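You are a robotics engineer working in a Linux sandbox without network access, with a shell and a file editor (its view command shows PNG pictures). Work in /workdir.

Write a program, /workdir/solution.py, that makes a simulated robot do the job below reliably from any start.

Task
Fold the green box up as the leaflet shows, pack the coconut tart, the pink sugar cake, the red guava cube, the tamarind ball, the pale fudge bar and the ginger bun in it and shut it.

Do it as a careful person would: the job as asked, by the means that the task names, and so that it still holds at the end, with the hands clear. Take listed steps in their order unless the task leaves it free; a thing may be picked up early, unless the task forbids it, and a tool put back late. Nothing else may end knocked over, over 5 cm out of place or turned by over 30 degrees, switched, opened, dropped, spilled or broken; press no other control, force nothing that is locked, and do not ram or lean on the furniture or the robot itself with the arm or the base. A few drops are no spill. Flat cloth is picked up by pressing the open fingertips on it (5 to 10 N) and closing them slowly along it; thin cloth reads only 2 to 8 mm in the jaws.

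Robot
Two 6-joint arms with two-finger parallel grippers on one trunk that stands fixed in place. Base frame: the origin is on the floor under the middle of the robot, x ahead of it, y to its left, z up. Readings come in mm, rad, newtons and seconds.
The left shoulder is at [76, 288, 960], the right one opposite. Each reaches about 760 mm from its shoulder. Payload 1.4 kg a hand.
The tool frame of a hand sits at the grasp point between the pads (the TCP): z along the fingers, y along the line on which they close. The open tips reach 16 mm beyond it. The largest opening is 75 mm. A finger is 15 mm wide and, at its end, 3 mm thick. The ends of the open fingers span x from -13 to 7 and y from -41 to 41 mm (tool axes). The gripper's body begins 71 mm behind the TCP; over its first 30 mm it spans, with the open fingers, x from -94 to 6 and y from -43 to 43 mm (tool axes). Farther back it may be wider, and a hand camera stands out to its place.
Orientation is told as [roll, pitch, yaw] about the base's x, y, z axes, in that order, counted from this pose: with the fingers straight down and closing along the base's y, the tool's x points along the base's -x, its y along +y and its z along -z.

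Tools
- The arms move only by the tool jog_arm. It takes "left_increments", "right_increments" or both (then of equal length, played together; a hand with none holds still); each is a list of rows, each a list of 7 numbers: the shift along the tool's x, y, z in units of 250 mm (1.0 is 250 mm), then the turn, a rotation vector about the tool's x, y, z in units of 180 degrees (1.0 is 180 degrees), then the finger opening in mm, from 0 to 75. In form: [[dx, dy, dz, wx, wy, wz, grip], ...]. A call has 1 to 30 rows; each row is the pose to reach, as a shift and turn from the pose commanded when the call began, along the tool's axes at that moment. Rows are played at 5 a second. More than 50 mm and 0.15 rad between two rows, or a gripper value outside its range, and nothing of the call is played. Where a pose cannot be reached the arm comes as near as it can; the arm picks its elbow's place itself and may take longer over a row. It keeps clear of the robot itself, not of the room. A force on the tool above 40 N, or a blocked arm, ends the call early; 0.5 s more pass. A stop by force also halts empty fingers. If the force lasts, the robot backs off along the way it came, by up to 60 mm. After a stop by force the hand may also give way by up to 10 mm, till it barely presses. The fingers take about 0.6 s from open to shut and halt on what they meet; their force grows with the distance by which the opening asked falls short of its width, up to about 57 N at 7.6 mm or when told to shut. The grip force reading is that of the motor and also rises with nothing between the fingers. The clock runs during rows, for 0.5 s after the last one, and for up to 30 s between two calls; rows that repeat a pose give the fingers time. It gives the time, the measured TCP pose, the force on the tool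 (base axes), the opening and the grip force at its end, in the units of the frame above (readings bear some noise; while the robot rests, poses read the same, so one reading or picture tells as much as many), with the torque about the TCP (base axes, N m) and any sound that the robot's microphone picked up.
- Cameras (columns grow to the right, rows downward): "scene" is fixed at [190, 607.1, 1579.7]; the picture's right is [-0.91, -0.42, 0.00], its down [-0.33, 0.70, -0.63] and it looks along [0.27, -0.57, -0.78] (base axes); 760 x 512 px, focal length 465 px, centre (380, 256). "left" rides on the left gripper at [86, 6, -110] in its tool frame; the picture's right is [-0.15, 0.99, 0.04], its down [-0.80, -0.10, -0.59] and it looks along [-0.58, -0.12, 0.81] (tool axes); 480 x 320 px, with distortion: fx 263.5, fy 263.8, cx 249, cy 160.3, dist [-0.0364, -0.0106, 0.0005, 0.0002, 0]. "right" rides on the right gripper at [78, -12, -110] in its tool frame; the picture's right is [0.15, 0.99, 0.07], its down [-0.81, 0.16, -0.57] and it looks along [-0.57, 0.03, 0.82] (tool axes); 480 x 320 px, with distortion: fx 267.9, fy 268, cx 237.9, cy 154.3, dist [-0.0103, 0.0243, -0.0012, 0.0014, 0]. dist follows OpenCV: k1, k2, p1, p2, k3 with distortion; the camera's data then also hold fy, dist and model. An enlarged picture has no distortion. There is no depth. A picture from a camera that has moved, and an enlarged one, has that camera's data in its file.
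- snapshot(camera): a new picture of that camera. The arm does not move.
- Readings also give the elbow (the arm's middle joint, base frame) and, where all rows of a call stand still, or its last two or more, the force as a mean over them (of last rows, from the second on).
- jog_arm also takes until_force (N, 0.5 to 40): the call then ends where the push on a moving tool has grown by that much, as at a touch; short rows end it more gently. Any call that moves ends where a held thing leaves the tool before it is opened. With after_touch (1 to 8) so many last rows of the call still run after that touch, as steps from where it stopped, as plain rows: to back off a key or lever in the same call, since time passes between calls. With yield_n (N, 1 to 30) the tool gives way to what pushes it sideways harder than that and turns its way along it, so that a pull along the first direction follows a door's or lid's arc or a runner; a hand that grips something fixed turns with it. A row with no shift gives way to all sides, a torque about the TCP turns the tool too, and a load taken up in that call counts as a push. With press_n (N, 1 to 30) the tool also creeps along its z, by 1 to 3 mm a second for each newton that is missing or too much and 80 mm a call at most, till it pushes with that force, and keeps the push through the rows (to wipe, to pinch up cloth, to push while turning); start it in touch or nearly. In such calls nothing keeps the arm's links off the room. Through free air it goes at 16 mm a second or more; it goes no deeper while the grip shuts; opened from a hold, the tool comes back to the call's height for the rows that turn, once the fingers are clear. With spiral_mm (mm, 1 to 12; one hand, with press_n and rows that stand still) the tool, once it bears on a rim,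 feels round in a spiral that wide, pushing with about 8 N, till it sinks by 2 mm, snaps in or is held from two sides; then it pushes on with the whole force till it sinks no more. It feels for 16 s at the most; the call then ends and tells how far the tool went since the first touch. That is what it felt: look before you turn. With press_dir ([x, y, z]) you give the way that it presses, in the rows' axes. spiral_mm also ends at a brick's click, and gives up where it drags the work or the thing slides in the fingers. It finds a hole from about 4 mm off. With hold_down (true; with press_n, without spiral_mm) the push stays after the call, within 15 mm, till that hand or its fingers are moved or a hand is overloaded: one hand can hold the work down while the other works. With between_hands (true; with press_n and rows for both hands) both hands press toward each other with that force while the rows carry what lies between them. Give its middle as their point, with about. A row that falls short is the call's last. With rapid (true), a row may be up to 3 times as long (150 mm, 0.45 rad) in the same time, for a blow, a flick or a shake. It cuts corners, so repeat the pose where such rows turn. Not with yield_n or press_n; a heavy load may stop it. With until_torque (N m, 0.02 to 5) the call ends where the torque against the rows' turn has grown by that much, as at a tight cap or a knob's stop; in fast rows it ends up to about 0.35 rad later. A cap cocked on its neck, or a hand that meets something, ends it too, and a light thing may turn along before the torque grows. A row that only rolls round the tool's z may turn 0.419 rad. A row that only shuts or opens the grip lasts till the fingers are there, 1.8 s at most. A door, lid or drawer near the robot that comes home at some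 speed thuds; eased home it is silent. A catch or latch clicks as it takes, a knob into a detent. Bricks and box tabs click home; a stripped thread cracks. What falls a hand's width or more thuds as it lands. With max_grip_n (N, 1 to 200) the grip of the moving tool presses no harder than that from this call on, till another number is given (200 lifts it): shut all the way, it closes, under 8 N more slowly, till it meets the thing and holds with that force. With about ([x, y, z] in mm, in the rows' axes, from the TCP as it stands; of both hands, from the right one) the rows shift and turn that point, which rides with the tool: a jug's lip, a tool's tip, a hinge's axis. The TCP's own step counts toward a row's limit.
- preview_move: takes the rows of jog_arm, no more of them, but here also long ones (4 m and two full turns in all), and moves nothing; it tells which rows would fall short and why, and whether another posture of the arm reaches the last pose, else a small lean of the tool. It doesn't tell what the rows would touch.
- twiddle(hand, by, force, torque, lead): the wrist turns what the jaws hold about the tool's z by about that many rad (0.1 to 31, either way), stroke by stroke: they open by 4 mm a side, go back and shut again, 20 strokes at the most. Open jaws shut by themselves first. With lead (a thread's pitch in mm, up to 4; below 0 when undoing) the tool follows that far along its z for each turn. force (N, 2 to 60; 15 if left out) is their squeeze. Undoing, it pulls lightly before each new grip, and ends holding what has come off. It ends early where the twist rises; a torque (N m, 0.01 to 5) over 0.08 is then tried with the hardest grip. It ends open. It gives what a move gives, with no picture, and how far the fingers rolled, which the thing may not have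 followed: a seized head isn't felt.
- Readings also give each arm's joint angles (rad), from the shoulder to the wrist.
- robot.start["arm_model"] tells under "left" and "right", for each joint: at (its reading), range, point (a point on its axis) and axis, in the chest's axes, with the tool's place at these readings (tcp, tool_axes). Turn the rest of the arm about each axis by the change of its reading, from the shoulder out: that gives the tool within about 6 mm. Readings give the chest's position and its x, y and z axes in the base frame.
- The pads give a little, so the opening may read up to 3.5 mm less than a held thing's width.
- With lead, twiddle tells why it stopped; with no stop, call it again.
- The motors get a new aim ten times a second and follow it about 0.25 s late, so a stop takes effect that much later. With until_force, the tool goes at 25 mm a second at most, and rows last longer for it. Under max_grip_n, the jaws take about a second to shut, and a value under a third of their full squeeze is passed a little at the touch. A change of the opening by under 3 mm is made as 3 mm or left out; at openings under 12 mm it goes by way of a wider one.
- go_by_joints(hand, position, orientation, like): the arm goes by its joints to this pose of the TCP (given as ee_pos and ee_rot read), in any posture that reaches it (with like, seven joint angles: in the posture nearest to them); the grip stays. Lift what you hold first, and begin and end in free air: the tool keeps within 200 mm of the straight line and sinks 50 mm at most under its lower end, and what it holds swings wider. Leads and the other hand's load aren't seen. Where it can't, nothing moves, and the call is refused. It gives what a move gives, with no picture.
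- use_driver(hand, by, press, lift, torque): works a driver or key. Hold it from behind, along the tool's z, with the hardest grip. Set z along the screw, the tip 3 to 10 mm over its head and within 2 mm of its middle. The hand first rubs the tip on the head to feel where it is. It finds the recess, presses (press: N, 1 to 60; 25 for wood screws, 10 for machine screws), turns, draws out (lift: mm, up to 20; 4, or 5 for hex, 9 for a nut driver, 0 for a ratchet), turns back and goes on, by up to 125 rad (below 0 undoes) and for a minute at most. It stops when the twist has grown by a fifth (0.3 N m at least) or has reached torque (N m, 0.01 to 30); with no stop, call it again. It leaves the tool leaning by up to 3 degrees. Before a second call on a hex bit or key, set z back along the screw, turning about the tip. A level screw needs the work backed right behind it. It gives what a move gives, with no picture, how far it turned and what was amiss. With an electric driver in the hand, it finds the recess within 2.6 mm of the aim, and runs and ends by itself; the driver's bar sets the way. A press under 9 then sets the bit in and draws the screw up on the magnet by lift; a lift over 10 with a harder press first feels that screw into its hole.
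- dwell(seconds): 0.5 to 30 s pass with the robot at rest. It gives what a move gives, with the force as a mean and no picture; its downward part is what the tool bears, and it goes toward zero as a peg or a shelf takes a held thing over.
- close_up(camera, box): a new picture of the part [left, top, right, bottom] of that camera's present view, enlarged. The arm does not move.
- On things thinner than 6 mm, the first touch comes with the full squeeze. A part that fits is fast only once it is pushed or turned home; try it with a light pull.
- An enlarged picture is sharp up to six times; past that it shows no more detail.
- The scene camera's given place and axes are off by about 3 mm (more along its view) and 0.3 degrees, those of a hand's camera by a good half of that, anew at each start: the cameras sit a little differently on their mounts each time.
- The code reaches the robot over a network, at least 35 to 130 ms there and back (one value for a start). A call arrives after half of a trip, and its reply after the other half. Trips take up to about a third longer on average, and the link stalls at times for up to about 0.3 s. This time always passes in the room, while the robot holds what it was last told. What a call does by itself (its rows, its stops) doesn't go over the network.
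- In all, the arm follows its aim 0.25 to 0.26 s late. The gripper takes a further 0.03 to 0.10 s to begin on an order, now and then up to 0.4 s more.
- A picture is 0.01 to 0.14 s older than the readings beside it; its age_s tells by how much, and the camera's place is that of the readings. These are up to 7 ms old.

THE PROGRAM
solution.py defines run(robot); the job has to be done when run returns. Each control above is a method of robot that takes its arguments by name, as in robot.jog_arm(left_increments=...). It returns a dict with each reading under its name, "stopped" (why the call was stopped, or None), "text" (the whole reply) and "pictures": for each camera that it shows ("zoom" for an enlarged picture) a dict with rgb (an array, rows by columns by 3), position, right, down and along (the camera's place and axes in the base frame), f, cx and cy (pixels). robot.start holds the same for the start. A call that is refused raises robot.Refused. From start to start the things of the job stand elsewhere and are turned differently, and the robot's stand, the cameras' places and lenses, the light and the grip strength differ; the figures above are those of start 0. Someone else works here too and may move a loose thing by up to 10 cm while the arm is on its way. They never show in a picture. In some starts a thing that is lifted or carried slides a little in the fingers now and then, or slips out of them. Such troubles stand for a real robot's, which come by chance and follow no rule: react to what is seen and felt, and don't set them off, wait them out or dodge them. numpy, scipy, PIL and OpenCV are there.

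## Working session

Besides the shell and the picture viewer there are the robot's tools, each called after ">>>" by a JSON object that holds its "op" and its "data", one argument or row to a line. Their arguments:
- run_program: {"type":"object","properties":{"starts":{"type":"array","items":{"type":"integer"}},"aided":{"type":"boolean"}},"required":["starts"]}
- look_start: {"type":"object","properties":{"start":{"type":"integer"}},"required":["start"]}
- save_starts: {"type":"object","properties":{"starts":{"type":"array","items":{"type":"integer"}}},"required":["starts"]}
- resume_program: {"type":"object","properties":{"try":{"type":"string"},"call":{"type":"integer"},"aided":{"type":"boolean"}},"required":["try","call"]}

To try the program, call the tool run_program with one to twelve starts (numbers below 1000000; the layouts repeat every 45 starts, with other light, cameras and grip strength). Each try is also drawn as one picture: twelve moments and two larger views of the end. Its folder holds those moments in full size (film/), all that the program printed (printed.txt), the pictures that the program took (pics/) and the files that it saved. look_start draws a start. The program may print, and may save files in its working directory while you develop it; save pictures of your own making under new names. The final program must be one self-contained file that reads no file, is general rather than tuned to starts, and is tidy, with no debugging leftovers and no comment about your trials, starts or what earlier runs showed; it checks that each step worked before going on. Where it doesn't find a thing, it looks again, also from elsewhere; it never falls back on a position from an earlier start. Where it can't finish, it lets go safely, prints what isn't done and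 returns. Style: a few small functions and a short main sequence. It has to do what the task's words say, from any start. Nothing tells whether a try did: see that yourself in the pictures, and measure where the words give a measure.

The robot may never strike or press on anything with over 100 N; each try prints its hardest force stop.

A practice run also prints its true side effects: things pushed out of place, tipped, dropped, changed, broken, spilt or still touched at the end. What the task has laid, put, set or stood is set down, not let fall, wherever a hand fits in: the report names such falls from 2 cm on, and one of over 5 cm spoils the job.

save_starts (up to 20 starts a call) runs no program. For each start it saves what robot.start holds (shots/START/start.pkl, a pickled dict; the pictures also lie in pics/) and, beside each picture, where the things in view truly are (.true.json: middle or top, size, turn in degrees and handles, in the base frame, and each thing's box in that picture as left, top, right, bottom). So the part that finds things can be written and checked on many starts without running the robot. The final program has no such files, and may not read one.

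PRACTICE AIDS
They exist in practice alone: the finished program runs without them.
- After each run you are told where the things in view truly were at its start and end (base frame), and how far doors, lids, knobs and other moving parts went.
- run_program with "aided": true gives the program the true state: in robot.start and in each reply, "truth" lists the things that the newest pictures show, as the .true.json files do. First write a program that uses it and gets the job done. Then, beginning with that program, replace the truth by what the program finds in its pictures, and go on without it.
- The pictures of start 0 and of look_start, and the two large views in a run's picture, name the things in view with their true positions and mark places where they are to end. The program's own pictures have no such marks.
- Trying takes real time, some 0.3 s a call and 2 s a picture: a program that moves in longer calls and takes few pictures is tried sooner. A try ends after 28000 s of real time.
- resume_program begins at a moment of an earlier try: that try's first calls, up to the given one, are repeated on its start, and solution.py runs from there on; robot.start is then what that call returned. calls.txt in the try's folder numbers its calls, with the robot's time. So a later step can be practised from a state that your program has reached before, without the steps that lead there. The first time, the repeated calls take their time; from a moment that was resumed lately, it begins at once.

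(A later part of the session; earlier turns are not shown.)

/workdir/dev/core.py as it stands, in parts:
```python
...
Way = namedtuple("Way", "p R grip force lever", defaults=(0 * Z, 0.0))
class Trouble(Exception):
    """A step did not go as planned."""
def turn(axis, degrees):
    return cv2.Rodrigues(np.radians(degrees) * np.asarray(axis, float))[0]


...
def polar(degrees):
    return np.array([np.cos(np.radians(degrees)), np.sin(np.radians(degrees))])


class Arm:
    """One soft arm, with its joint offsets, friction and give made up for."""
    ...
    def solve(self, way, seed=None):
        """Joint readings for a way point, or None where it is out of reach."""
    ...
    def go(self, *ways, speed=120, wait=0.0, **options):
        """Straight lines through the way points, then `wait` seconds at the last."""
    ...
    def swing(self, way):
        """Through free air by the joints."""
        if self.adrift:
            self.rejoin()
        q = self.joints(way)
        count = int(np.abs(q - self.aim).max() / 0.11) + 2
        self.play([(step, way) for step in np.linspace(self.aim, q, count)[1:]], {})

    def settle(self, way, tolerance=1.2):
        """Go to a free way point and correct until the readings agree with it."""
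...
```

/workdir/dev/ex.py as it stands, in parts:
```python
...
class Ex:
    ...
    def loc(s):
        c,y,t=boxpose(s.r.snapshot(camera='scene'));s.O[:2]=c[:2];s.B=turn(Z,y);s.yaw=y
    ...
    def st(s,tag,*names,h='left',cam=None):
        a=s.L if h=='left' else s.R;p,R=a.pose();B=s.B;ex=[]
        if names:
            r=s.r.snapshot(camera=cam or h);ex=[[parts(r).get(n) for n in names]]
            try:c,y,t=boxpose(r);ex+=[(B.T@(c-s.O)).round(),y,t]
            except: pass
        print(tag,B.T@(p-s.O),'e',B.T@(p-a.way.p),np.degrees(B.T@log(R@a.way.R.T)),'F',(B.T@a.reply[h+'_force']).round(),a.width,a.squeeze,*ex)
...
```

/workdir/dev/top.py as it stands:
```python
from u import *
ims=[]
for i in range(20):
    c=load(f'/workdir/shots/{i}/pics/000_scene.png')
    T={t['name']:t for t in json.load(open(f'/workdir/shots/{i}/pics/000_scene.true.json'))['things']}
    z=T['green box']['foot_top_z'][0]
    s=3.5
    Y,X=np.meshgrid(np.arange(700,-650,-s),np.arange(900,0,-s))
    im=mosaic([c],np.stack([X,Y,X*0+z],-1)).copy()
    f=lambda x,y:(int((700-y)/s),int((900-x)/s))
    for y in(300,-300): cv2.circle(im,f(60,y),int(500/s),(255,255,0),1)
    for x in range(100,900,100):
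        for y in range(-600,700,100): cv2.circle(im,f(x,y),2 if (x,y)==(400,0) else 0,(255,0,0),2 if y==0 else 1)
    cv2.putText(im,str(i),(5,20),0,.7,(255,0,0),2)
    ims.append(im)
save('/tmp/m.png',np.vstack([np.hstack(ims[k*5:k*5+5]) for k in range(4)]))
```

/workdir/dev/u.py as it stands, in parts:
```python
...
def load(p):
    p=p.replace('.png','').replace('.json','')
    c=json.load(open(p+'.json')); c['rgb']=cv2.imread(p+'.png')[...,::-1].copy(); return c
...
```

View /workdir/start0/pics/000_scene.png

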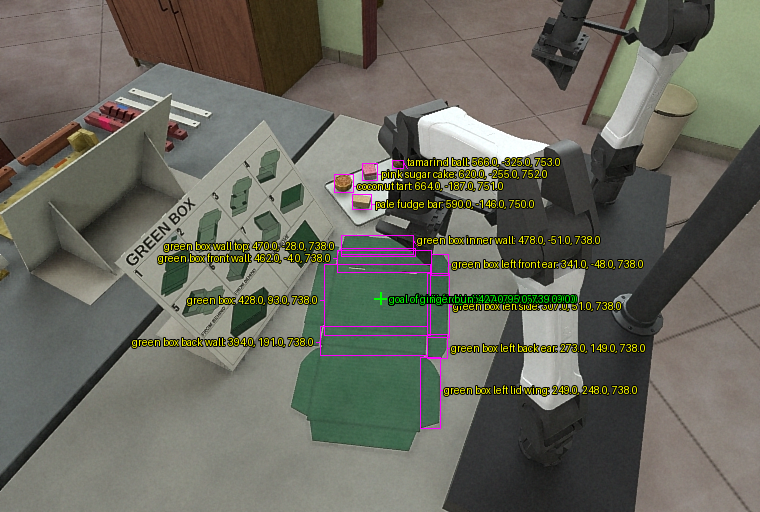

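```bash
cd /workdir; cat dev/cal1.py; echo -----; cat dev/cal2.py; echo ----; cat dev/lib0.py | head -40; echo ----; cat dev/u.py; cat dev/mont.py; cat dev/leaf.py
```

```text
from u import *
import lib0,pickle
from lib0 import rz,rod,ori,Kin,joints,logR
from scipy.optimize import least_squares
from scipy.ndimage import map_coordinates,gaussian_filter1d
np.set_printoptions(linewidth=200,suppress=True,precision=1)
HALF=[(0,-171.8),(40.7,-171.8),(42.5,-174.7),(73.5,-174.7),(75.3,-171.8),(100,-171.8),(103,-125),(106.5,-124.6),(106.5,-78),(109.3,-78),(109.3,-133.3),(137.2,-133.3),(147.2,-113.5),(147.2,-78),(149,-78),(149,79.5),(147.2,79.5),(147.2,109.5),(137.2,129.2),(109.3,129.2),(109.3,79.5),(106.2,82),(106.2,126),(102.5,126),(102.5,131.8),(109,134),(115,138),(124,148.5),(136.6,169.7),(136.6,257.7),(102.5,271.3),(102.5,277.6),(97,277.6),(85.2,312.3),(0,312.3)]
OUT=np.array(HALF+[(-x,y) for x,y in HALF[-2:0:-1]])
def samples(step=5):
    P=[];T=[]
    for a,b in zip(OUT,np.roll(OUT,-1,0)):
        L=np.linalg.norm(b-a);t=(b-a)/L
        if L<9: continue
        for s in np.linspace(3,L-3,max(2,int(L/step))):
            p=a+t*s;n=np.array([t[1],-t[0]])
            if cv2.pointPolygonTest(OUT.astype(np.float32),tuple(p+n*8),True)>-6: continue
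            P.append([*p,0]);T.append([*n,0])
    return np.array(P),np.array(T)
SP,SN=samples()
def green(rgb):
    f=rgb.astype(np.float32)+3
    lr=np.log(f[...,1]/f[...,0]);k=np.exp(np.median(lr[(lr<.25)&(f[...,1]>70)]))
    return cv2.GaussianBlur(f[...,1]-k*f[...,0],(0,0),.8)
def moved(c,x):
    d=dict(c);R=rod(x[3:]/200);d['position']=np.array(c['position'])+x[:3]
    for k in('right','down','along'):d[k]=R@np.array(c[k])
    return d
FING=np.array([(7,0,17),(-5,0,17),(7,3,17),(-5,3,17),(9,0,-55),(9,26,-50),(-90,26,-47),(-90,0,-47)])
def handmask(c,p,R,g=75):
    m=np.zeros(c['rgb'].shape[:2],np.uint8)
    for s in(1,-1):
        uv=proj(c,p+((FING+[0,g/2,0])*[1,s,1])@R.T);cv2.fillConvexPoly(m,cv2.convexHull(uv.astype(np.int32)),1)
    m[260:]=1
    return cv2.dilate(m,np.ones((15,15)))
def fit(c,P,N,mask):
    G=green(c['rgb']);x=np.zeros(6);mask=mask.copy();mask[:2]=mask[-2:]=1;mask[:,:2]=mask[:,-2:]=1
    T=np.cross(N,[0,0,1])
    for w in(25,16,10,6,4,4):
        d=moved(c,x);uv=proj(d,P);t=proj(d,P+T)-uv;n=np.c_[t[:,1],-t[:,0]];n/=np.linalg.norm(n,axis=1)[:,None]
        n*=np.sign(((proj(d,P+N)-uv)*n).sum(1))[:,None]
        v=P-d['position'];front=(v@d['along'])/np.linalg.norm(v,axis=1)>.6
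        s=np.arange(-w,w+.1,.25);q=uv[:,None]+s[None,:,None]*n[:,None]-.5
        prof=map_coordinates(G,[q[...,1],q[...,0]],order=1);bad=map_coordinates(mask,[q[...,1],q[...,0]],order=0,cval=1)
        g=-gaussian_filter1d(prof,3,axis=1,order=1)*4*(bad==0);k=g.argmax(1);st=g.max(1)
        ok=front&(st>4)&(k>1)&(k<len(s)-2)&(bad[:,len(s)//2-8:len(s)//2+8].max(1)==0)
        if ok.sum()<20: return None
        tgt=uv+s[k][:,None]*n
        f=lambda x:np.r_[((proj(moved(c,x),P[ok])-tgt[ok])*n[ok]).sum(1),x*.02]
        r=least_squares(f,x,loss='cauchy',f_scale=w/8);x=r.x
    return x,ok.sum(),np.median(np.abs(r.fun)),r.jac.T@r.jac,tgt[ok],P[ok],n[ok]
if __name__=='__main__':
  res={}
  for run in('006_start0','006_start2'):
    st,log=pickle.load(open(f'/workdir/runs/{run}/log.pkl','rb'));ims=[]
    for i,(h,cmd,r) in enumerate(log):
        if not r['pictures']: continue
        rd=log[i-1][2];c=r['pictures'][h]
        try: O,yaw,_=lib0.boxpose(r)
        except: continue
        B=rz(yaw);O=np.array(O)+[0,0,1.5]
        p=np.array(rd[h+'_ee_pos']);R=ori(rd[h+'_ee_rot'])
        m=handmask(c,p,R)
        o=fit(c,O+SP@B.T,SN@B.T,m)
        if o is None: continue
        x=o[0];dR=rod(x[3:]/200);tip=p+16*R[:,2];dt=c['position']+x[:3]+dR@(tip-c['position'])-tip
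        sd=np.sqrt(np.diag(np.linalg.inv(o[3])))*.5
        if sd.max()<2.5 and run[-1]=='0':print(h[0],o[1],round(o[2],2),sd.max().round(1),'tip',dt,'rot',np.degrees(x[3:]/200),'tool',R.T@dt,np.degrees(R.T@x[3:]/200))
        res.setdefault((run,h),[]).append(dict(c={k:v for k,v in c.items() if k!='rgb'},rd=rd,cmd=cmd,o=o,O=O,yaw=yaw))
        im=c['rgb'].copy();im[m>0]//=2
        for u in o[4]:cv2.circle(im,tuple(u.astype(int)),1,(255,0,0),-1)
        ims.append(im)
    if run[-1]=='0': save('/tmp/m.png',np.vstack([np.hstack(ims[k*12:k*12+4]) for k in range(3)]))
  pickle.dump(res,open('cal1.pkl','wb'))
-----
from cal1 import *
res=pickle.load(open('cal1.pkl','rb'))
for (run,h),L in res.items():
    st=pickle.load(open(f'/workdir/shots/{run[-1]}/start.pkl','rb'));K=Kin(st,h)
    rows=[]
    for d in L:
        o=d['o'];sd=np.sqrt(np.diag(np.linalg.inv(o[3])))*.5
        rr=((proj(moved(d['c'],o[0]),o[5])-o[4])*o[6]).sum(1)
        if sd.max()>5 or np.median(np.abs(rr))>.3: continue
        rd=d['rd'];p=np.array(rd[h+'_ee_pos']);R=ori(rd[h+'_ee_rot']);q=joints(rd,h)
        qc=K.ik(*d['cmd'],q)[0]
        _,_,J,P,A=K.fk(q,True);c=d['c']['position']
        Jc=np.vstack([np.cross(A,c-P).T,A.T*200])
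        M=np.zeros((6,6));M[:3,:3]=R;M[3:,3:]=R
        com=[(P[1]+P[2])/2,(P[2]+P[3])/2,P[3],p+R@[-44,0,-160],p+R@[-40,0,-90]];ms=[1.4,1,.3,.4,.7];first=[1,2,2,3,5]
        tau=np.array([sum(np.cross(cm-P[j],[0,0,-9.81*m/1000])@A[j] for cm,m,f in zip(com,ms,first) if j<=f) for j in range(6)])
        Wm=np.zeros((6,4));Wm[:3,:3]=np.eye(3);Wm[:,3]=np.r_[np.cross([0,0,1],c-d['O'])/200,0,0,1]
        tip=p+16*R[:,2]
        rows.append(dict(off=Jc/1000,mount=M,sag=Jc*tau/1000,play=Jc*np.tanh(tau/.03)/1000,dirn=Jc*np.tanh((qc-q)/.006)/1000,world=Wm,y=o[0],H=np.linalg.inv(np.linalg.inv(o[3])*.5+np.eye(6)*.1),arm=tip-c))
    print(run,h,len(rows))
    pri=dict(off=40,mount=1.5,sag=10,play=10,dirn=10,world=.7)
    for keys in(['off','mount','world'],['off','mount','world','sag'],['off','mount','world','play'],['off','mount','world','dirn'],['off','mount','world','sag','play','dirn']):
        As=[np.hstack([r[k] for k in keys]) for r in rows];pr=np.concatenate([[pri[k]]*rows[0][k].shape[1] for k in keys])
        w=np.ones(len(rows))
        for it in range(8):
            x=np.linalg.solve(sum(ww*a.T@r['H']@a for a,r,ww in zip(As,rows,w))+np.diag(pr**-2.),sum(ww*a.T@r['H']@r['y'] for a,r,ww in zip(As,rows,w)))
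            e=[r['y']-a@x for a,r in zip(As,rows)];chi=np.array([ee@r['H']@ee for ee,r in zip(e,rows)]);w=1/(1+chi/20)
        te=np.array([ee[:3]+np.cross(ee[3:]/200,r['arm']) for ee,r in zip(e,rows)])
        print('  ',keys[3:],'chi',np.median(chi).round(1),'tip',np.median(np.abs(te),0),x[:12],x[16:])
----
import numpy as np, cv2, time, pickle, os
from scipy.spatial.transform import Rotation as Rot
DOWN=np.diag([-1.,1.,-1.])
def ori(rpy): return Rot.from_euler('xyz',rpy).as_matrix()@DOWN
def rpy(R): return Rot.from_matrix(R@DOWN).as_euler('xyz')
def rx(a): return Rot.from_euler('x',a,degrees=True).as_matrix()
def ry(a): return Rot.from_euler('y',a,degrees=True).as_matrix()
def rz(a): return Rot.from_euler('z',a,degrees=True).as_matrix()
def proj(c,P):
    P=np.asarray(P,float)-np.array(c['position'])
    z=P@np.array(c['along'])
    return np.stack([c['cx']+c['f']*(P@np.array(c['right']))/z,c['cy']+c['f']*(P@np.array(c['down']))/z],-1)
class Bot:
    def __init__(s,robot):
        s.r=robot; s.last=robot.start
        s.cmd={h:(np.array(s.last[h+'_ee_pos']),ori(s.last[h+'_ee_rot'])) for h in('left','right')}
        s.grip={h:75 for h in s.cmd}
        s.scene=robot.start['pictures'].get('scene')
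    def meas(s,h): return np.array(s.last[h+'_ee_pos']),ori(s.last[h+'_ee_rot'])
    def move(s,step=40,astep=.14,hold=0,**kw):
        T={h:kw.pop(h) for h in('left','right') if h in kw}
        n=1
        for h,(p,R,g) in T.items():
            p0,R0=s.cmd[h]
            n=max(n,int(np.ceil(np.linalg.norm(p-p0)/step)),int(np.ceil(Rot.from_matrix(R0.T@R).magnitude()/astep)))
        path={}
        for h,(p,R,g) in T.items():
            p0,R0=s.cmd[h];w=Rot.from_matrix(R0.T@R).as_rotvec()
            path[h]=[(p0+(np.array(p)-p0)*t,R0@Rot.from_rotvec(w*t).as_matrix(),g) for t in list(np.arange(1,n+1)/n)+[1]*hold]
        return s.play(path,**kw)
    def play(s,path,**kw):
        n=len(next(iter(path.values())))
        for i in range(0,n,30):
            a={}
            for h,L in path.items():
                p0,R0=s.cmd[h]
                a[h+'_increments']=[[*map(float,R0.T@(p-p0)/250),*map(float,Rot.from_matrix(R0.T@R).as_rotvec()/np.pi),float(g)] for p,R,g in L[i:i+30]]
                s.cmd[h]=L[i:i+30][-1][:2]
            s.last=s.r.jog_arm(**a,**kw)
            if s.last['stopped']: print('STOP',s.last['stopped']); break
----
import json,glob,numpy as np,cv2
def load(p):
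    p=p.replace('.png','').replace('.json','')
    c=json.load(open(p+'.json')); c['rgb']=cv2.imread(p+'.png')[...,::-1].copy(); return c
def proj(c,P):
    P=np.asarray(P,float)-np.array(c['position'])
    x=P@np.array(c['right']);y=P@np.array(c['down']);z=P@np.array(c['along'])
    x=x/z;y=y/z
    if c.get('dist') is not None:
        k1,k2,p1,p2,k3=c['dist'];r=x*x+y*y;k=1+k1*r+k2*r*r+k3*r**3
        x,y=x*k+2*p1*x*y+p2*(r+2*x*x),y*k+p1*(r+2*y*y)+2*p2*x*y
    return np.stack([c['cx']+c['f']*x,c['cy']+c.get('fy',c['f'])*y],-1)
def ray(c,uv):
    uv=np.asarray(uv,float).reshape(-1,2)
    K=np.array([[c['f'],0,c['cx']],[0,c.get('fy',c['f']),c['cy']],[0,0,1]])
    n=cv2.undistortPoints(uv[:,None],K,np.array(c.get('dist') or [0]*5,float))[:,0]
    d=n[:,:1]*np.array(c['right'])+n[:,1:]*np.array(c['down'])+np.array(c['along'])
    return d/np.linalg.norm(d,axis=1,keepdims=True)
def mosaic(cs,P):
    acc=np.zeros(P.shape[:2]+(3,));w=np.zeros(P.shape[:2])
    for c in cs:
        uv=proj(c,P).astype(np.float32)-0.5;h,ww=c['rgb'].shape[:2]
        m=(uv[...,0]>1)&(uv[...,0]<ww-2)&(uv[...,1]>1)&(uv[...,1]<h-2)
        acc+=cv2.remap(c['rgb'],uv[...,0],uv[...,1],cv2.INTER_CUBIC)*m[...,None];w+=m
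    return (acc/np.maximum(w,1)[...,None]).astype(np.uint8)
def save(p,im): cv2.imwrite(p,im[...,::-1] if im.ndim==3 else im)
#!/usr/bin/env python3
# usage: mont.py run cols width [glob filter] [from:to]
import sys,glob,cv2,numpy as np
run=sys.argv[1];cols=int(sys.argv[2]);w=int(sys.argv[3]);pat=sys.argv[4] if len(sys.argv)>4 else '*'
d=sorted(glob.glob('/workdir/runs/*'),key=lambda p:int(p.split('/')[-1].split('_')[0]))[-1] if run=='last' else glob.glob('/workdir/runs/%03d_*'%int(run))[0]
fs=[f for f in sorted(glob.glob(d+'/pics/*'+pat+'*.png')) if '/000_' not in f] if '/' not in pat else sorted(glob.glob(d+'/'+pat))
if len(sys.argv)>5:
    a=sys.argv[5]
    fs=eval('fs['+a+']') if ':' in a else [fs[int(i)] for i in a.split(',')]
h=int(w*512/760);ims=[]
for f in fs:
    im=cv2.imread(f);im=(255*(im/255.)**.7).astype(np.uint8)
    im=cv2.resize(im,(w,h),interpolation=cv2.INTER_AREA);cv2.putText(im,f.split('/')[-1][:-4],(3,14),0,.5,(0,0,255),1);ims.append(im)
while len(ims)%cols: ims.append(ims[0]*0)
cv2.imwrite('/tmp/m.png',np.vstack([np.hstack(ims[i:i+cols]) for i in range(0,len(ims),cols)]))
print(d,len(fs))
from u import *
R='/workdir/runs/003_start0/pics/'
cs=[load(p) for p in sorted(glob.glob(R+'*zoom.png'))]
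z=load('/workdir/runs/002_start0/pics/001_zoom.png')
q=np.float32([[163,288],[444,19],[579,224],[385,495]])
W,H=1600,1150
M=cv2.getPerspectiveTransform(np.float32([[0,0],[W,0],[W,H],[0,H]]),q)
g=np.stack(np.meshgrid(np.arange(W),np.arange(H)),-1).astype(np.float32)
uv=cv2.perspectiveTransform(g.reshape(-1,1,2),M)
P=(ray(z,uv)*1000+z['position']).reshape(H,W,3)
save('/tmp/leaf.png',mosaic(cs,P))
a=np.radians(19.1);ex=np.array([np.cos(a),np.sin(a),0]);ey=np.array([-np.sin(a),np.cos(a),0])
s=3
Y,X=np.meshgrid(np.arange(-200,360,1/s),np.arange(-180,180,1/s))
P=np.array([428,93,739])+X[...,None]*ex+Y[...,None]*ey
im=mosaic(cs,P)
im=np.clip(im*1.5,0,255).astype(np.uint8)
for y in range(-200,360,20):
    cv2.line(im,((y+200)*s,0),((y+200)*s,15),(255,0,0));cv2.putText(im,str(y),((y+200)*s,28),0,.4,(255,0,0))
for x in range(-180,180,20):
    cv2.line(im,(0,(x+180)*s),(15,(x+180)*s),(255,0,0));cv2.putText(im,str(x),(16,(x+180)*s),0,.4,(255,0,0))
save('/tmp/blank.png',im)
```

```bash
cd /workdir; python3 dev/top.py; ls runs/034_start0 runs/002_start0/pics | head -40
```

```text
runs/002_start0/pics:
000_left.json
000_left.png
000_right.json
000_right.png
000_scene.json
000_scene.png
001_zoom.json
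001_zoom.png
002_zoom.json
002_zoom.png
003_zoom.json
003_zoom.png
004_zoom.json
004_zoom.png
005_zoom.json
005_zoom.png
006_zoom.json
006_zoom.png

runs/034_start0:
calls.txt
film
film.png
pics
printed.txt
solution.py
```

View /tmp/m.png

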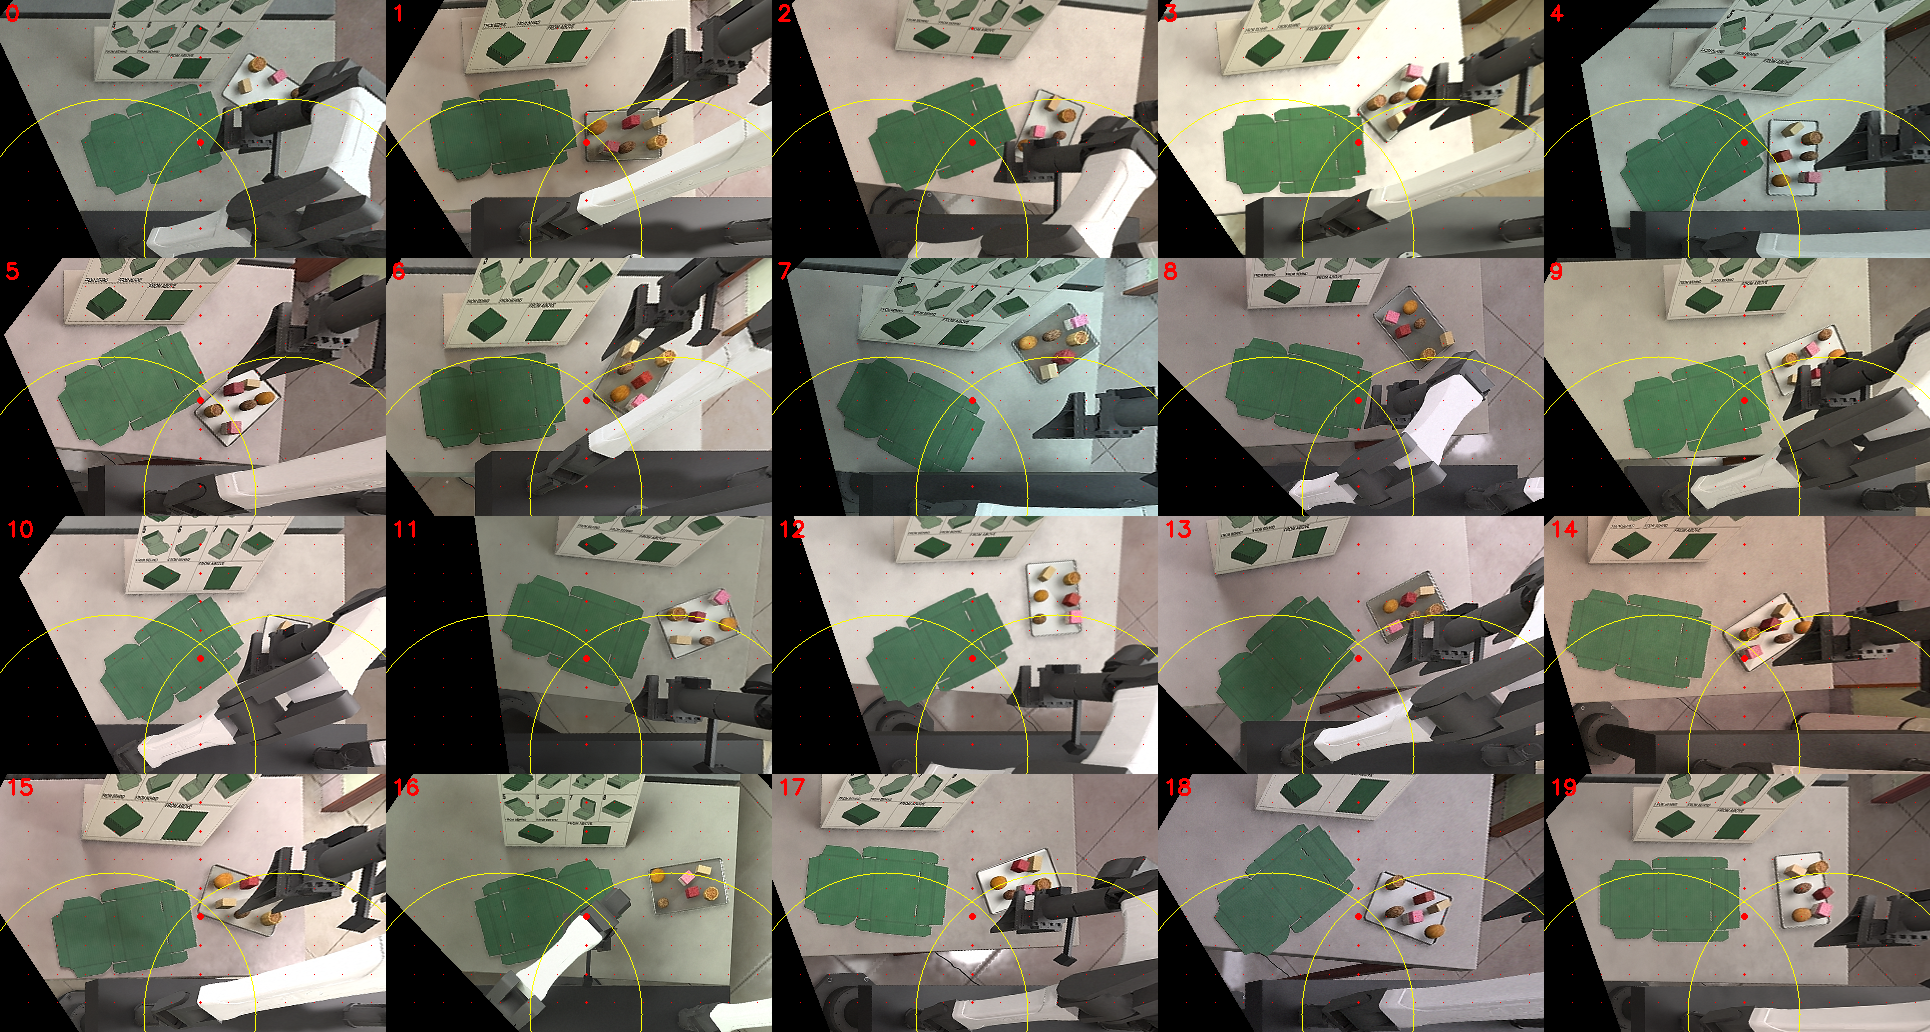

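```bash
cd /workdir/dev; python3 leaf.py; python3 -c "
import cv2
a=cv2.imread('/tmp/leaf.png');cv2.imwrite('/tmp/leaf2.png',cv2.resize(a,None,fx=.65,fy=.65,interpolation=cv2.INTER_AREA))"
```

```text
(no output)
```

View /tmp/leaf2.png

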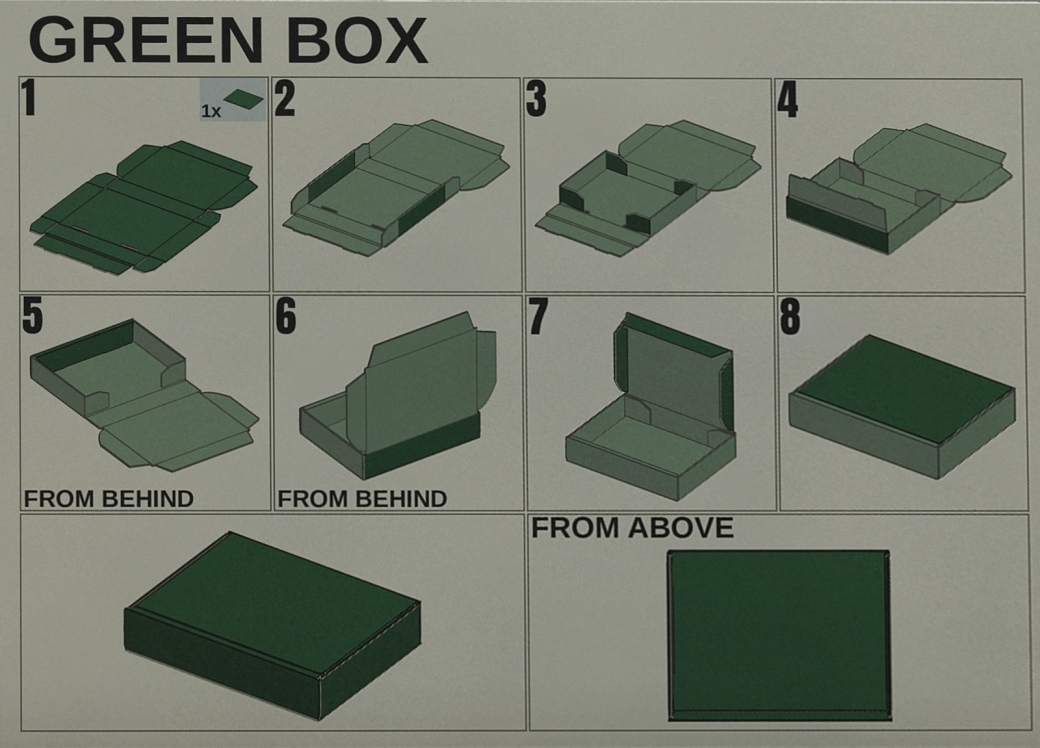

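```bash
cd /workdir; cat runs/026_start0/solution.py; cat runs/026_start0/printed.txt | cut -c1-170 | head -40; grep -n "def parts" -A14 dev/lib0.py; python3 -c "
import pickle
s=pickle.load(open('shots/0/start.pkl','rb'));print(s.keys());print(s['arm_model']['left'])"
```

```text
import sys,os
sys.path.insert(0,'/workdir/dev')
from lib1 import *
def run(robot):
    b=getbot(robot)
    B=rz(19.1);O=np.array([428,93,736.3])
    W=lambda x,y,z:O+B@np.array([x,y,z])
    a=b.A['left']
    def st(tag):
        r=robot.snapshot(camera='left');c,y,t=boxpose(r)
        p,R=a.pose(a.q)
        print(tag,B.T@(p-O),round(np.degrees(np.arcsin(R[2,1])),1),B.T@b.last['left_force'],b.last['left_gripper_width'],b.last['left_grasp_force'],parts(r).get('left side'),(B.T@(c-O)),t)
        return c,y
    s=-1
    T=lambda t:B@ry(-s*t)@rz(-90)@DOWN
    out=np.sign((T(0)[:,1]@B[:,0])*s)
    G,P=15,24
    a.tip=TIP+[0,out*37.5,0]
    b.go(left=[(W(s*158,0,60),T(-6),75),(W(s*159,0,12),T(-6))],learn=True)
    b.go(left=[(W(s*157,0,0),T(-6),75,[0,0,-2]),(W(s*150,0,0),T(-6),75,B@[-s*1,0,-2])],speed=20,hold=2)
    a.tip=TIP.copy()
    b.go(left=(W(s*112,0,1.5),T(-3.2),75,[0,0,-P]),speed=20,hold=3)
    for ts in((7,13,18),(8,16,24,32)):
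        a.g=0
        b.go(left=(None,None,0,[0,0,-P]),hold=6,opts=dict(max_grip_n=G));st('shut')
        a.tip=TIP+[0,-out*b.last['left_gripper_width']/2,0];p=a.pose(a.qd)[0]
        for t in ts:
            G+=.5
            a.tip=TIP+[0,-out*b.last['left_gripper_width']/2,0]
            b.go(left=(p,T(t),0,[0,0,-P]),speed=25,hold=1,opts=dict(max_grip_n=G));st(t)
            if b.last['left_gripper_width']<20:break
        a.g=75;G=13
        b.go(left=(None,None,75,[0,0,-3]),hold=3)
        b.go(left=(a.pose(a.qd)[0]+[0,0,20],None,75));c,y=st('up')
        O[:2]=c[:2];B=rz(y)
        a.tip=TIP.copy()
        b.go(left=[(W(s*117,0,35),T(-3.2),75),(W(s*117,0,10),T(-3.2),75)])
        b.go(left=(W(s*115,0,1.5),T(-3.2),75,[0,0,-P]),speed=20,hold=3)
    b.go(left=(W(s*115,0,6),T(-3.2),75),speed=20)
    b.go(left=[(W(s*124,0,20),T(-30),60),(W(s*130,0,8),T(-35),15),(W(s*130,0,4),T(-35),0)],speed=25,hold=5,opts=dict(max_grip_n=200));st('pinch')
shut [-115.6    6.8   -1.4] 1.2 [-1.2  0.5 25.3] 71.9 10.6 0.0 [0.3 0.9 1.7] 0
7 [-78.    7.6  -0.6] -6.5 [-2.9  0.5 24.5] 71.3 13.9 13.0 [0.3 0.9 1.7] 0
13 [-77.4   7.9  -0.6] -12.9 [-1.6 -0.4 24.1] 70.0 13.7 24.2 [0.3 0.9 1.7] 0
18 [-82.1   9.3  -1.9] -19.6 [ 1.4 -3.1 21.7] 60.7 6.6 31.5 [0.3 0.9 1.7] 0
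up [-78.7  -0.4  23.3] -19.6 [-1.5  0.6 -2.1] 74.8 0.1 11.2 [0.3 0.9 1.7] 0
shut [-123.3    8.9   -2.6] 1.5 [-0.9 -1.2 27.1] 62.3 10.4 11.2 [-4.4 -0.6  1.7] 0
8 [-90.4   6.5  -0.9] -9.4 [-3.5  0.7 24.8] 60.5 10.5 28.1 [-4.4 -0.6  1.7] 0
16 [-93.3   7.   -1.3] -18.4 [-1.3  1.8 22.2] 53.2 7.5 39.0 [-3.2  0.   1.7] 0
24 [-100.9    8.3   -2.8] -28.5 [-1.8 -3.2 19.8] 39.4 14.7 39.5 [0.  0.  1.7] 0
32 [-106.     9.1    0.6] -37.2 [-5.5 -1.4 19.4] 38.5 9.6 48.3 [0.3 0.9 1.7] 0
up [-93.3   0.8  25.4] -34.9 [ 1.2 -1.9 -1.8] 75.0 0.1 17.1 [9.2 2.1 1.7] 0
pinch [-121.1    1.6   22.4] 40.8 [-2.2  2.3  9.3] 2.2 57.0 46.5 [ 8.2 -0.9  1.7] 0
49:def parts(r):
50-    return {t['name'][10:]:t['now'] for t in r.get('truth',[]) if 'now' in t}
51-def boxpose(r):
52-    t=[t for t in r['truth'] if t['name']=='green box'][0]
53-    return t['centre'],t['yaw'],t['tilt']
54-def rod(w):
55-    return cv2.Rodrigues(np.asarray(w,float))[0]
56-def logR(R): return Rot.from_matrix(R).as_rotvec()
57-class Kin:
58-    def __init__(s,start,h):
59-        m=start['arm_model'][h];k=[0,1,3,4,5,6]
60-        o=np.array(start['chest position'])
61-        s.at=np.array(m['at'])[k];s.rng=np.array(m['range'])[k]
62-        s.pt=np.array(m['point'])[k]+o;s.ax=np.array(m['axis'])[k];s.ax/=np.linalg.norm(s.ax,axis=1)[:,None]
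63-        s.tcp=np.array(m['tcp'])+o;s.R=Rot.from_matrix(np.array(m['tool_axes']).T).as_matrix()
dict_keys(['stopped', 'text', 't', 'left_ee_pos', 'left_ee_rot', 'left_force', 'left_ft_torque', 'left_gripper_width', 'left_grasp_force', 'left_joint angles', 'left_elbow', 'right_ee_pos', 'right_ee_rot', 'right_force', 'right_ft_torque', 'right_gripper_width', 'right_grasp_force', 'right_joint angles', 'right_elbow', 'chest position', 'chest axes', 'pictures', 'arm_model'])
{'at': [0.64176, 0.43895, 0.0, 1.41511, 1.27845, 1.58179, 0.62204], 'range': [[-2.58309, 3.01942], [-1.53589, 2.05949], [0.0, 0.0], [0.03491, 3.05433], [-1.53589, 1.53589], [0.03491, 3.10669], [-2.05949, 2.05949]], 'point': [[60.0, 300.0, -40.9], [76.0, 288.0, 0.0], [76.0, 288.0, 0.0], [165.9, 220.8, 239.0], [367.7, 70.0, 228.1], [399.9, 45.9, 154.5], [368.8, 69.7, 118.8]], 'axis': [[0.0, 0.0, -1.0], [0.5986, 0.801, 0.0], [0.0, 0.0, 0.0], [0.5986, 0.801, 0.0], [0.5986, 0.801, 0.0], [0.801, -0.5986, 0.0091], [-0.0138, -0.0033, 0.9999]], 'slides': [False, False, False, False, False, False, False], 'tcp': [326.6, 71.0, -12.8], 'tool_axes': [[-0.9997, 0.0198, -0.0138], [0.0197, 0.9998, 0.0036], [0.0138, 0.0033, -0.9999]]}
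```

```bash
cd /workdir/dev; cat > reach.py <<'E'
from core import *
import pickle
class Rb: pass
def mk(n=0):
    rb=Rb();rb.start=pickle.load(open(f'/workdir/shots/{n}/start.pkl','rb'))
    L,R=Arm(rb,'left'),Arm(rb,'right');L.other,R.other=R,L
    return L,R
def frame(cam): return np.column_stack([cam,np.cross(-Z,cam),-Z])
def trange(a,p,out):
    best=None
    for cam in(np.cross(out,Z),-np.cross(out,Z)):
        ok=[];q=None
        for t in range(-70,75,5):
            q=a.solve(Way(p,turn(np.cross(out,Z),t)@frame(cam),0),q)
            if q is not None: ok.append(t)
        if ok and(best is None or len(ok)>len(best)):best=ok
    return (best[0],best[-1]) if best else (0,0)
if __name__=='__main__':
    L,R=mk()
    for name,out in(('near',-X),('flap',Y)):
        print(name)
        for x in(220,260,300,340,380,420,460,500,540,580):
            print(x,' '.join('%3d/%3d'%trange(L,np.array([x,y,750.]),out) for y in(-100,0,100,200,300,400,500,600)))
E
python3 reach.py
```

```text
near
220 -70/ 25 -70/ 45 -70/ 55 -70/ 60 -70/ 65 -70/ 60 -70/ 55 -70/ 45
260 -70/ 20 -70/ 40 -70/ 50 -70/ 55 -20/ 55 -70/ 55 -70/ 50 -70/ 40
300 -70/ 10 -70/ 30 -70/ 40 -60/ 45 -30/ 50 -60/ 45 -70/ 40 -70/ 30
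340 -70/  0 -70/ 25 -70/ 35 -60/ 40 -40/ 45 -60/ 40 -70/ 35 -70/ 25
380 -70/-10 -70/ 15 -70/ 30 -60/ 35 -50/ 35 -60/ 35 -70/ 30 -70/ 15
420 -70/-15 -70/ 10 -70/ 20 -60/ 25 -55/ 30 -55/ 30 -70/ 20 -70/ 10
460 -70/-25 -70/  0 -70/ 15 -65/ 20 -60/ 25 -60/ 25 -65/ 20 -70/  0
500 -70/-35 -70/-10 -70/ 10 -70/ 15 -65/ 15 -70/ 15 -70/ 10 -70/-10
540 -70/-45 -70/-20 -70/  5 -70/ 10 -70/ 10 -70/ 10 -70/  5 -70/-20
580 -70/-55 -70/-30 -70/ -5 -70/  0 -70/  0 -70/  0 -70/ -5 -70/-30
flap
220 -65/ 20 -70/ 35 -70/ 50 -70/ 70 -70/ 70 -70/ 70 -50/ 70 -35/ 70
260 -65/ 20 -70/ 30 -70/ 50 -70/ 65 -70/ 70 -65/ 70 -50/ 70 -30/ 70
300 -70/ 10 -70/ 30 -70/ 45 -70/ 60 -70/ 70 -60/ 70 -45/ 70 -30/ 70
340 -70/  5 -70/ 25 -70/ 40 -70/ 60 -70/ 70 -60/ 70 -40/ 70 -25/ 70
380 -70/ -5 -70/ 15 -70/ 35 -70/ 55 -70/ 70 -55/ 70 -35/ 70 -15/ 70
420 -70/-15 -70/ 10 -70/ 30 -70/ 50 -65/ 65 -50/ 70 -30/ 70 -10/ 70
460 -70/-25 -70/ -5 -70/ 20 -70/ 40 -60/ 60 -40/ 70 -20/ 70   5/ 70
500 -70/-40 -70/-20 -70/  5 -70/ 25 -50/ 50 -25/ 70  -5/ 70  20/ 70
540 -70/-65 -70/-40 -70/-25 -50/ -5 -20/ 20   5/ 50  25/ 70  40/ 70
580   0/  0   0/  0   0/  0   0/  0   0/  0   0/  0   0/  0   0/  0
```

```bash
cd /workdir; cat > dev/fold.py <<'E'
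from core import *


class Place(namedtuple("Place", "origin yaw")):
    """Where the box is: the table under the middle of its base, with y toward the lid."""

    @property
    def R(self):
        return turn(Z, self.yaw)

    def at(self, x, y, z=0.0):
        return self.origin + self.R @ [x, y, z]


def upright(camera):
    """Tool axes with the fingers straight down and the hand's camera on this side."""
    return np.column_stack([camera, np.cross(camera, Z), -Z])


class Crease:
    """Hand poses across one crease. Tilt leans the hand the way that the panel folds."""

    def __init__(self, place, hinge, out, camera):
        self.hinge, self.out = place.at(*hinge), place.R @ out
        self.level = upright(place.R @ camera)

    def way(self, u, z, tilt, grip, press=0.0, lever=0.0):
        R = turn(np.cross(self.out, Z), tilt) @ self.level
        return Way(self.hinge + u * self.out + z * Z, R, grip, -press * Z, lever * self.level[:, 1] @ self.out)

    def straddle(self, inside, tilt, width, z=3.0, press=0.0):
        """The inner fingertip is this far inside the crease."""
        u, rise = polar(tilt) * width / 2
        return self.way(u - inside, z + rise, tilt, width, press, -width / 2)

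    def pinch(self, angle, radius, grip=0.0, z=2.0):
        u, rise = radius * polar(angle)
        return self.way(u, z + rise, angle - 90, grip)


def most(arm, way_at, values):
    """The first of the values whose way point is within reach."""
    for value in values:
        if arm.solve(way_at(value)) is not None:
            return value
    raise Trouble("out of reach")


def grip(arm, opening, force=200, wait=0.6):
    arm.go(arm.way._replace(grip=opening), speed=999, wait=wait, max_grip_n=force)
E
cat >> dev/ex.py <<'E'
from fold import *
def _look(s):
    s.loc()
    if abs((s.yaw+180)%360-180)>90: s.yaw=(s.yaw+360)%360-180;s.B=turn(Z,s.yaw)
    return Place(s.O.copy(),s.yaw)
Ex.look=_look
E
cat > solution.py <<'E'
import sys,os
sys.path.insert(0,'/workdir/dev')
from ex import *
def stroke(x,L,c,a,t0,ts,n):
    L.swing(c.straddle(a,t0,75,z=70));L.settle(c.straddle(a,t0,75,z=16))
    L.go(c.straddle(a,t0,75,z=5),c.straddle(a,t0,75,press=4),c.straddle(a,t0,75,press=23),speed=20,wait=.3);x.st('down')
    grip(L,0,15,1.2);x.st('shut')
    for t in ts:
        L.go(c.straddle(a-(75-L.width)/2,t,L.width,press=23)._replace(grip=0),speed=25,wait=4*(t==ts[-1]));x.st(t,n)
    grip(L,75)
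    L.go(L.way._replace(force=0*Z),c.straddle(a,t,75,z=40));x.st('free',n)
def run(robot):
    x=Ex(robot);L=x.L
    sd,n=-1,'left side'
    C=lambda P:Crease(P,(sd*106.5,20),sd*X,Y)
    stroke(x,L,C(x.look()),26,-4.5,(3,10),n)
    c=C(x.look());t=most(L,lambda t:c.straddle(30,t+4,75,z=40),range(55,5,-5))
    stroke(x,L,c,26,-2,np.linspace(8,t,3),n)
    c=C(x.look())
    L.swing(c.way(55,40,-40,50));L.settle(c.way(45,27,-40,50));x.st('pre',n)
E
```

```text
(no output)
```

>>> {"op": "run_program", "data": {
  "starts": [0],
  "aided": true
}}

```text
start 0: the program ran to its end; ended at 62 s after 38 calls; force stops 0; side effects: none; picture: runs/035_start0/film.png
truly, at the start (base frame, mm): green box middle [428.0, 93.0, 738.0], turned 19.0 degrees; coconut tart middle [664.0, -187.0, 751.0], turned -24.0 degrees; green box inside top [427.0, 95.0, 739.0], turned 19.0 degrees; pink sugar cake middle [620.0, -255.0, 752.0], turned -53.0 degrees; red guava cube middle [514.0, -202.0, 752.0], turned 165.0 degrees; tamarind ball middle [566.0, -325.0, 753.0], turned 88.0 degrees; pale fudge bar middle [590.0, -146.0, 750.0], turned -166.0 degrees; ginger bun middle [499.0, -278.0, 752.0], turned 173.0 degrees; green box left side middle [307.0, 51.0, 738.0], turned to 0.0 degrees (shut 90.0, open 0.0); green box left back ear middle [273.0, 149.0, 738.0], turned to 0.0 degrees (shut 90.0, open 0.0); green box left front ear middle [341.0, -48.0, 738.0], turned to 0.0 degrees (shut 90.0, open 0.0); green box back wall middle [394.0, 191.0, 738.0], turned to -0.0 degrees (shut 90.0, open 0.0); green box front wall middle [462.0, -4.0, 738.0], turned to -0.0 degrees (shut 90.0, open 0.0); green box wall top middle [470.0, -28.0, 738.0], turned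 to -0.0 degrees (shut 90.0, open 0.0); green box left lid wing middle [249.0, 248.0, 738.0], turned to 0.0 degrees (shut 90.0, open 0.0); green box inner wall middle [478.0, -51.0, 738.0], turned to 0.0 degrees (shut 90.0, open 0.0)
truly, at the end (base frame, mm): green box middle [417.0, 91.0, 738.0], turned 18.0 degrees; coconut tart middle [664.0, -187.0, 751.0], turned -24.0 degrees; green box inside top [416.0, 93.0, 739.0], turned 18.0 degrees; pink sugar cake middle [620.0, -255.0, 752.0], turned -53.0 degrees; red guava cube middle [514.0, -202.0, 752.0], turned 165.0 degrees; tamarind ball middle [566.0, -325.0, 753.0], turned 88.0 degrees; pale fudge bar middle [590.0, -146.0, 750.0], turned -166.0 degrees; ginger bun middle [499.0, -278.0, 752.0], turned 173.0 degrees; green box left side middle [296.0, 51.0, 743.0], turned to 12.6 degrees (shut 90.0, open 0.0); green box left back ear middle [263.0, 148.0, 743.0], turned to 0.1 degrees (shut 90.0, open 0.0); green box left front ear middle [329.0, -49.0, 743.0], turned to 0.0 degrees (shut 90.0, open 0.0); green box back wall middle [384.0, 189.0, 738.0], turned to 0.0 degrees (shut 90.0, open 0.0); green box left lid wing middle [240.0, 247.0, 738.0], turned to 0.0 degrees (shut 90.0, open 0.0); green box front wall middle [449.0, -7.0, 738.0], turned to 0.0 degrees (shut 90.0, open 0.0); green box wall top middle [457.0, -30.0, 738.0], turned to -0.0 degrees (shut 90.0, open 0.0); green box inner wall middle [465.0, -54.0, 738.0], turned to -0.0 degrees (shut 90.0, open 0.0)
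truly, parts that move: green box left side turns from 90 (shut) to 0 (open) degrees: 0 at the start, 0 to 34.5 on the way, 12.6 at the end; green box left back ear turns from 90 (shut) to 0 (open) degrees: 0 at the start, 0 to 0.1 on the way, 0.1 at the end; green box left front ear turns from 90 (shut) to 0 (open) degrees: 0 at the start, 0 to 0 on the way, 0 at the end; green box back wall turns from 90 (shut) to 0 (open) degrees: -0 at the start, -0 to 0.1 on the way, 0 at the end; green box front wall turns from 90 (shut) to 0 (open) degrees: -0 at the start, -0 to 0.1 on the way, 0 at the end; green box wall top turns from 90 (shut) to 0 (open) degrees: -0 at the start, -0 to -0 on the way, -0 at the end; green box left lid wing turns from 90 (shut) to 0 (open) degrees: 0 at the start, 0 to 0 on the way, 0 at the end; green box inner wall turns from 90 (shut) to 0 (open) degrees: 0 at the start, 0 to 0 on the way, -0 at the end
down [-124.7   24.    -5.7] e [-6.8  4.  -5.8] [-0.1  3.6  0.1] F [ 5. -1. 29.] 74.4 0.1
shut [-125.2   23.8   -5.7] e [-7.3  3.8 -5.7] [-0.1  3.6  0.1] F [ 2. -0. 29.] 67.3 11.1
3 [-121.2   22.8    0.3] e [-3.2  2.8 -4.5] [ 1.7 -0.1  0.3] F [-3. -1. 26.] 67.1 9.7 [6.5] [-3.  0.  2.] 19.0 0
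10 [-120.    22.4    4.7] e [-2.5  2.4 -4.1] [ 1.7  0.2 -0.2] F [-2. -0. 25.] 66.0 11.7 [18.3] [-3.  0.  2.] 19.0 0
free [-113.2   15.1   47.5] e [ 4.3 -4.9  1. ] [-0.9 -0.7  0.2] F [-1.  0. -3.] 75.0 0.1 [4.5] [-3.  0.  2.] 19.0 0
down [-126.2   27.    -4.7] e [-8.3  7.  -6.4] [ 1.3  1.3 -0.2] F [ 2. -0. 29.] 75.0 0.1
shut [-125.1   26.4   -4.1] e [-7.1  6.4 -5.8] [ 1.1  1.  -0.3] F [ 2. -2. 28.] 65.6 11.1
8.0 [-120.5   25.3    3.7] e [-2.8  5.3 -3.9] [ 2.2 -0.2 -0.5] F [-2.  0. 26.] 64.9 15.6 [15.3] [-3.  0.  2.] 19.0 0
21.5 [-119.3   24.2   11.1] e [-3.5  4.2 -3.8] [ 1.7  0.7 -0.8] F [-1. -2. 24.] 56.8 5.2 [34.5] [-3.  0.  2.] 19.0 0
35.0 [-108.5   28.     0.6] e [  4.4   8.  -18.7] [ 0.4 -0.1 -2.6] F [ 2. -2. 16.] 0.0 11.0 [12.6] [-11.   2.   2.] 18.0 0
free [-113.4   15.9   58.2] e [-2.2 -4.1 -3.3] [-1.2  0.2 -0.2] F [-2.  0. -3.] 75.0 0.0 [12.6] [-8.  2.  2.] 18.0 0
pre [-151.7   16.1   27.9] e [-0.2 -3.9  0.9] [-0.6  0.  -0.1] F [2. 6. 3.] 49.9 0.0 [12.6] [0. 0. 2.] 18.0 0
```

```bash
cd /workdir; tail -3 runs/035_start0/calls.txt | cut -c1-100; cat > solution.py <<'E'
import sys,os
sys.path.insert(0,'/workdir/dev')
from ex import *
def stroke(x,L,c,t0,t,n,a=26,W=42.5,dwell=4):
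    L.swing(c.straddle(a,t0,75,z=70));L.settle(c.straddle(a,t0,75,z=22))
    L.go(c.straddle(a,t0,75,z=5),c.straddle(a,t0,75,press=4),c.straddle(a,t0,75,press=23),speed=30)
    grip(L,0,15,1.0);x.st('shut');w=L.width
    S=lambda t,w:c.straddle(w-W+2,t,w,press=23)._replace(grip=0)
    L.go(S(min(t,14),w),speed=60)
    if t>14:
        L.go(S(17,W-3),S(t,W-3),speed=60,max_grip_n=22)
    x.st(t,n);x.r.dwell(seconds=dwell);L.go(L.way);x.st(t,n)
    grip(L,75)
    L.go(L.way._replace(force=0*Z),c.straddle(a,t,75,z=40));x.st('free',n)
def run(robot):
    x=Ex(robot);L=x.L
    sd,n=-1,'left side'
    C=lambda P:Crease(P,(sd*106.5,20),sd*X,Y)
    c=C(x.look());t=most(L,lambda t:c.straddle(30,t+4,75,z=40),range(55,5,-5))
    stroke(x,L,c,-2,t,n)
    c=C(x.look())
    L.swing(c.way(55,45,-40,40));L.settle(c.way(43,30,-40,40));x.st('pre',n)
E
```

```text
36 61.4 s jog_arm
37 62.3 s jog_arm
38 62.4 s snapshot
```

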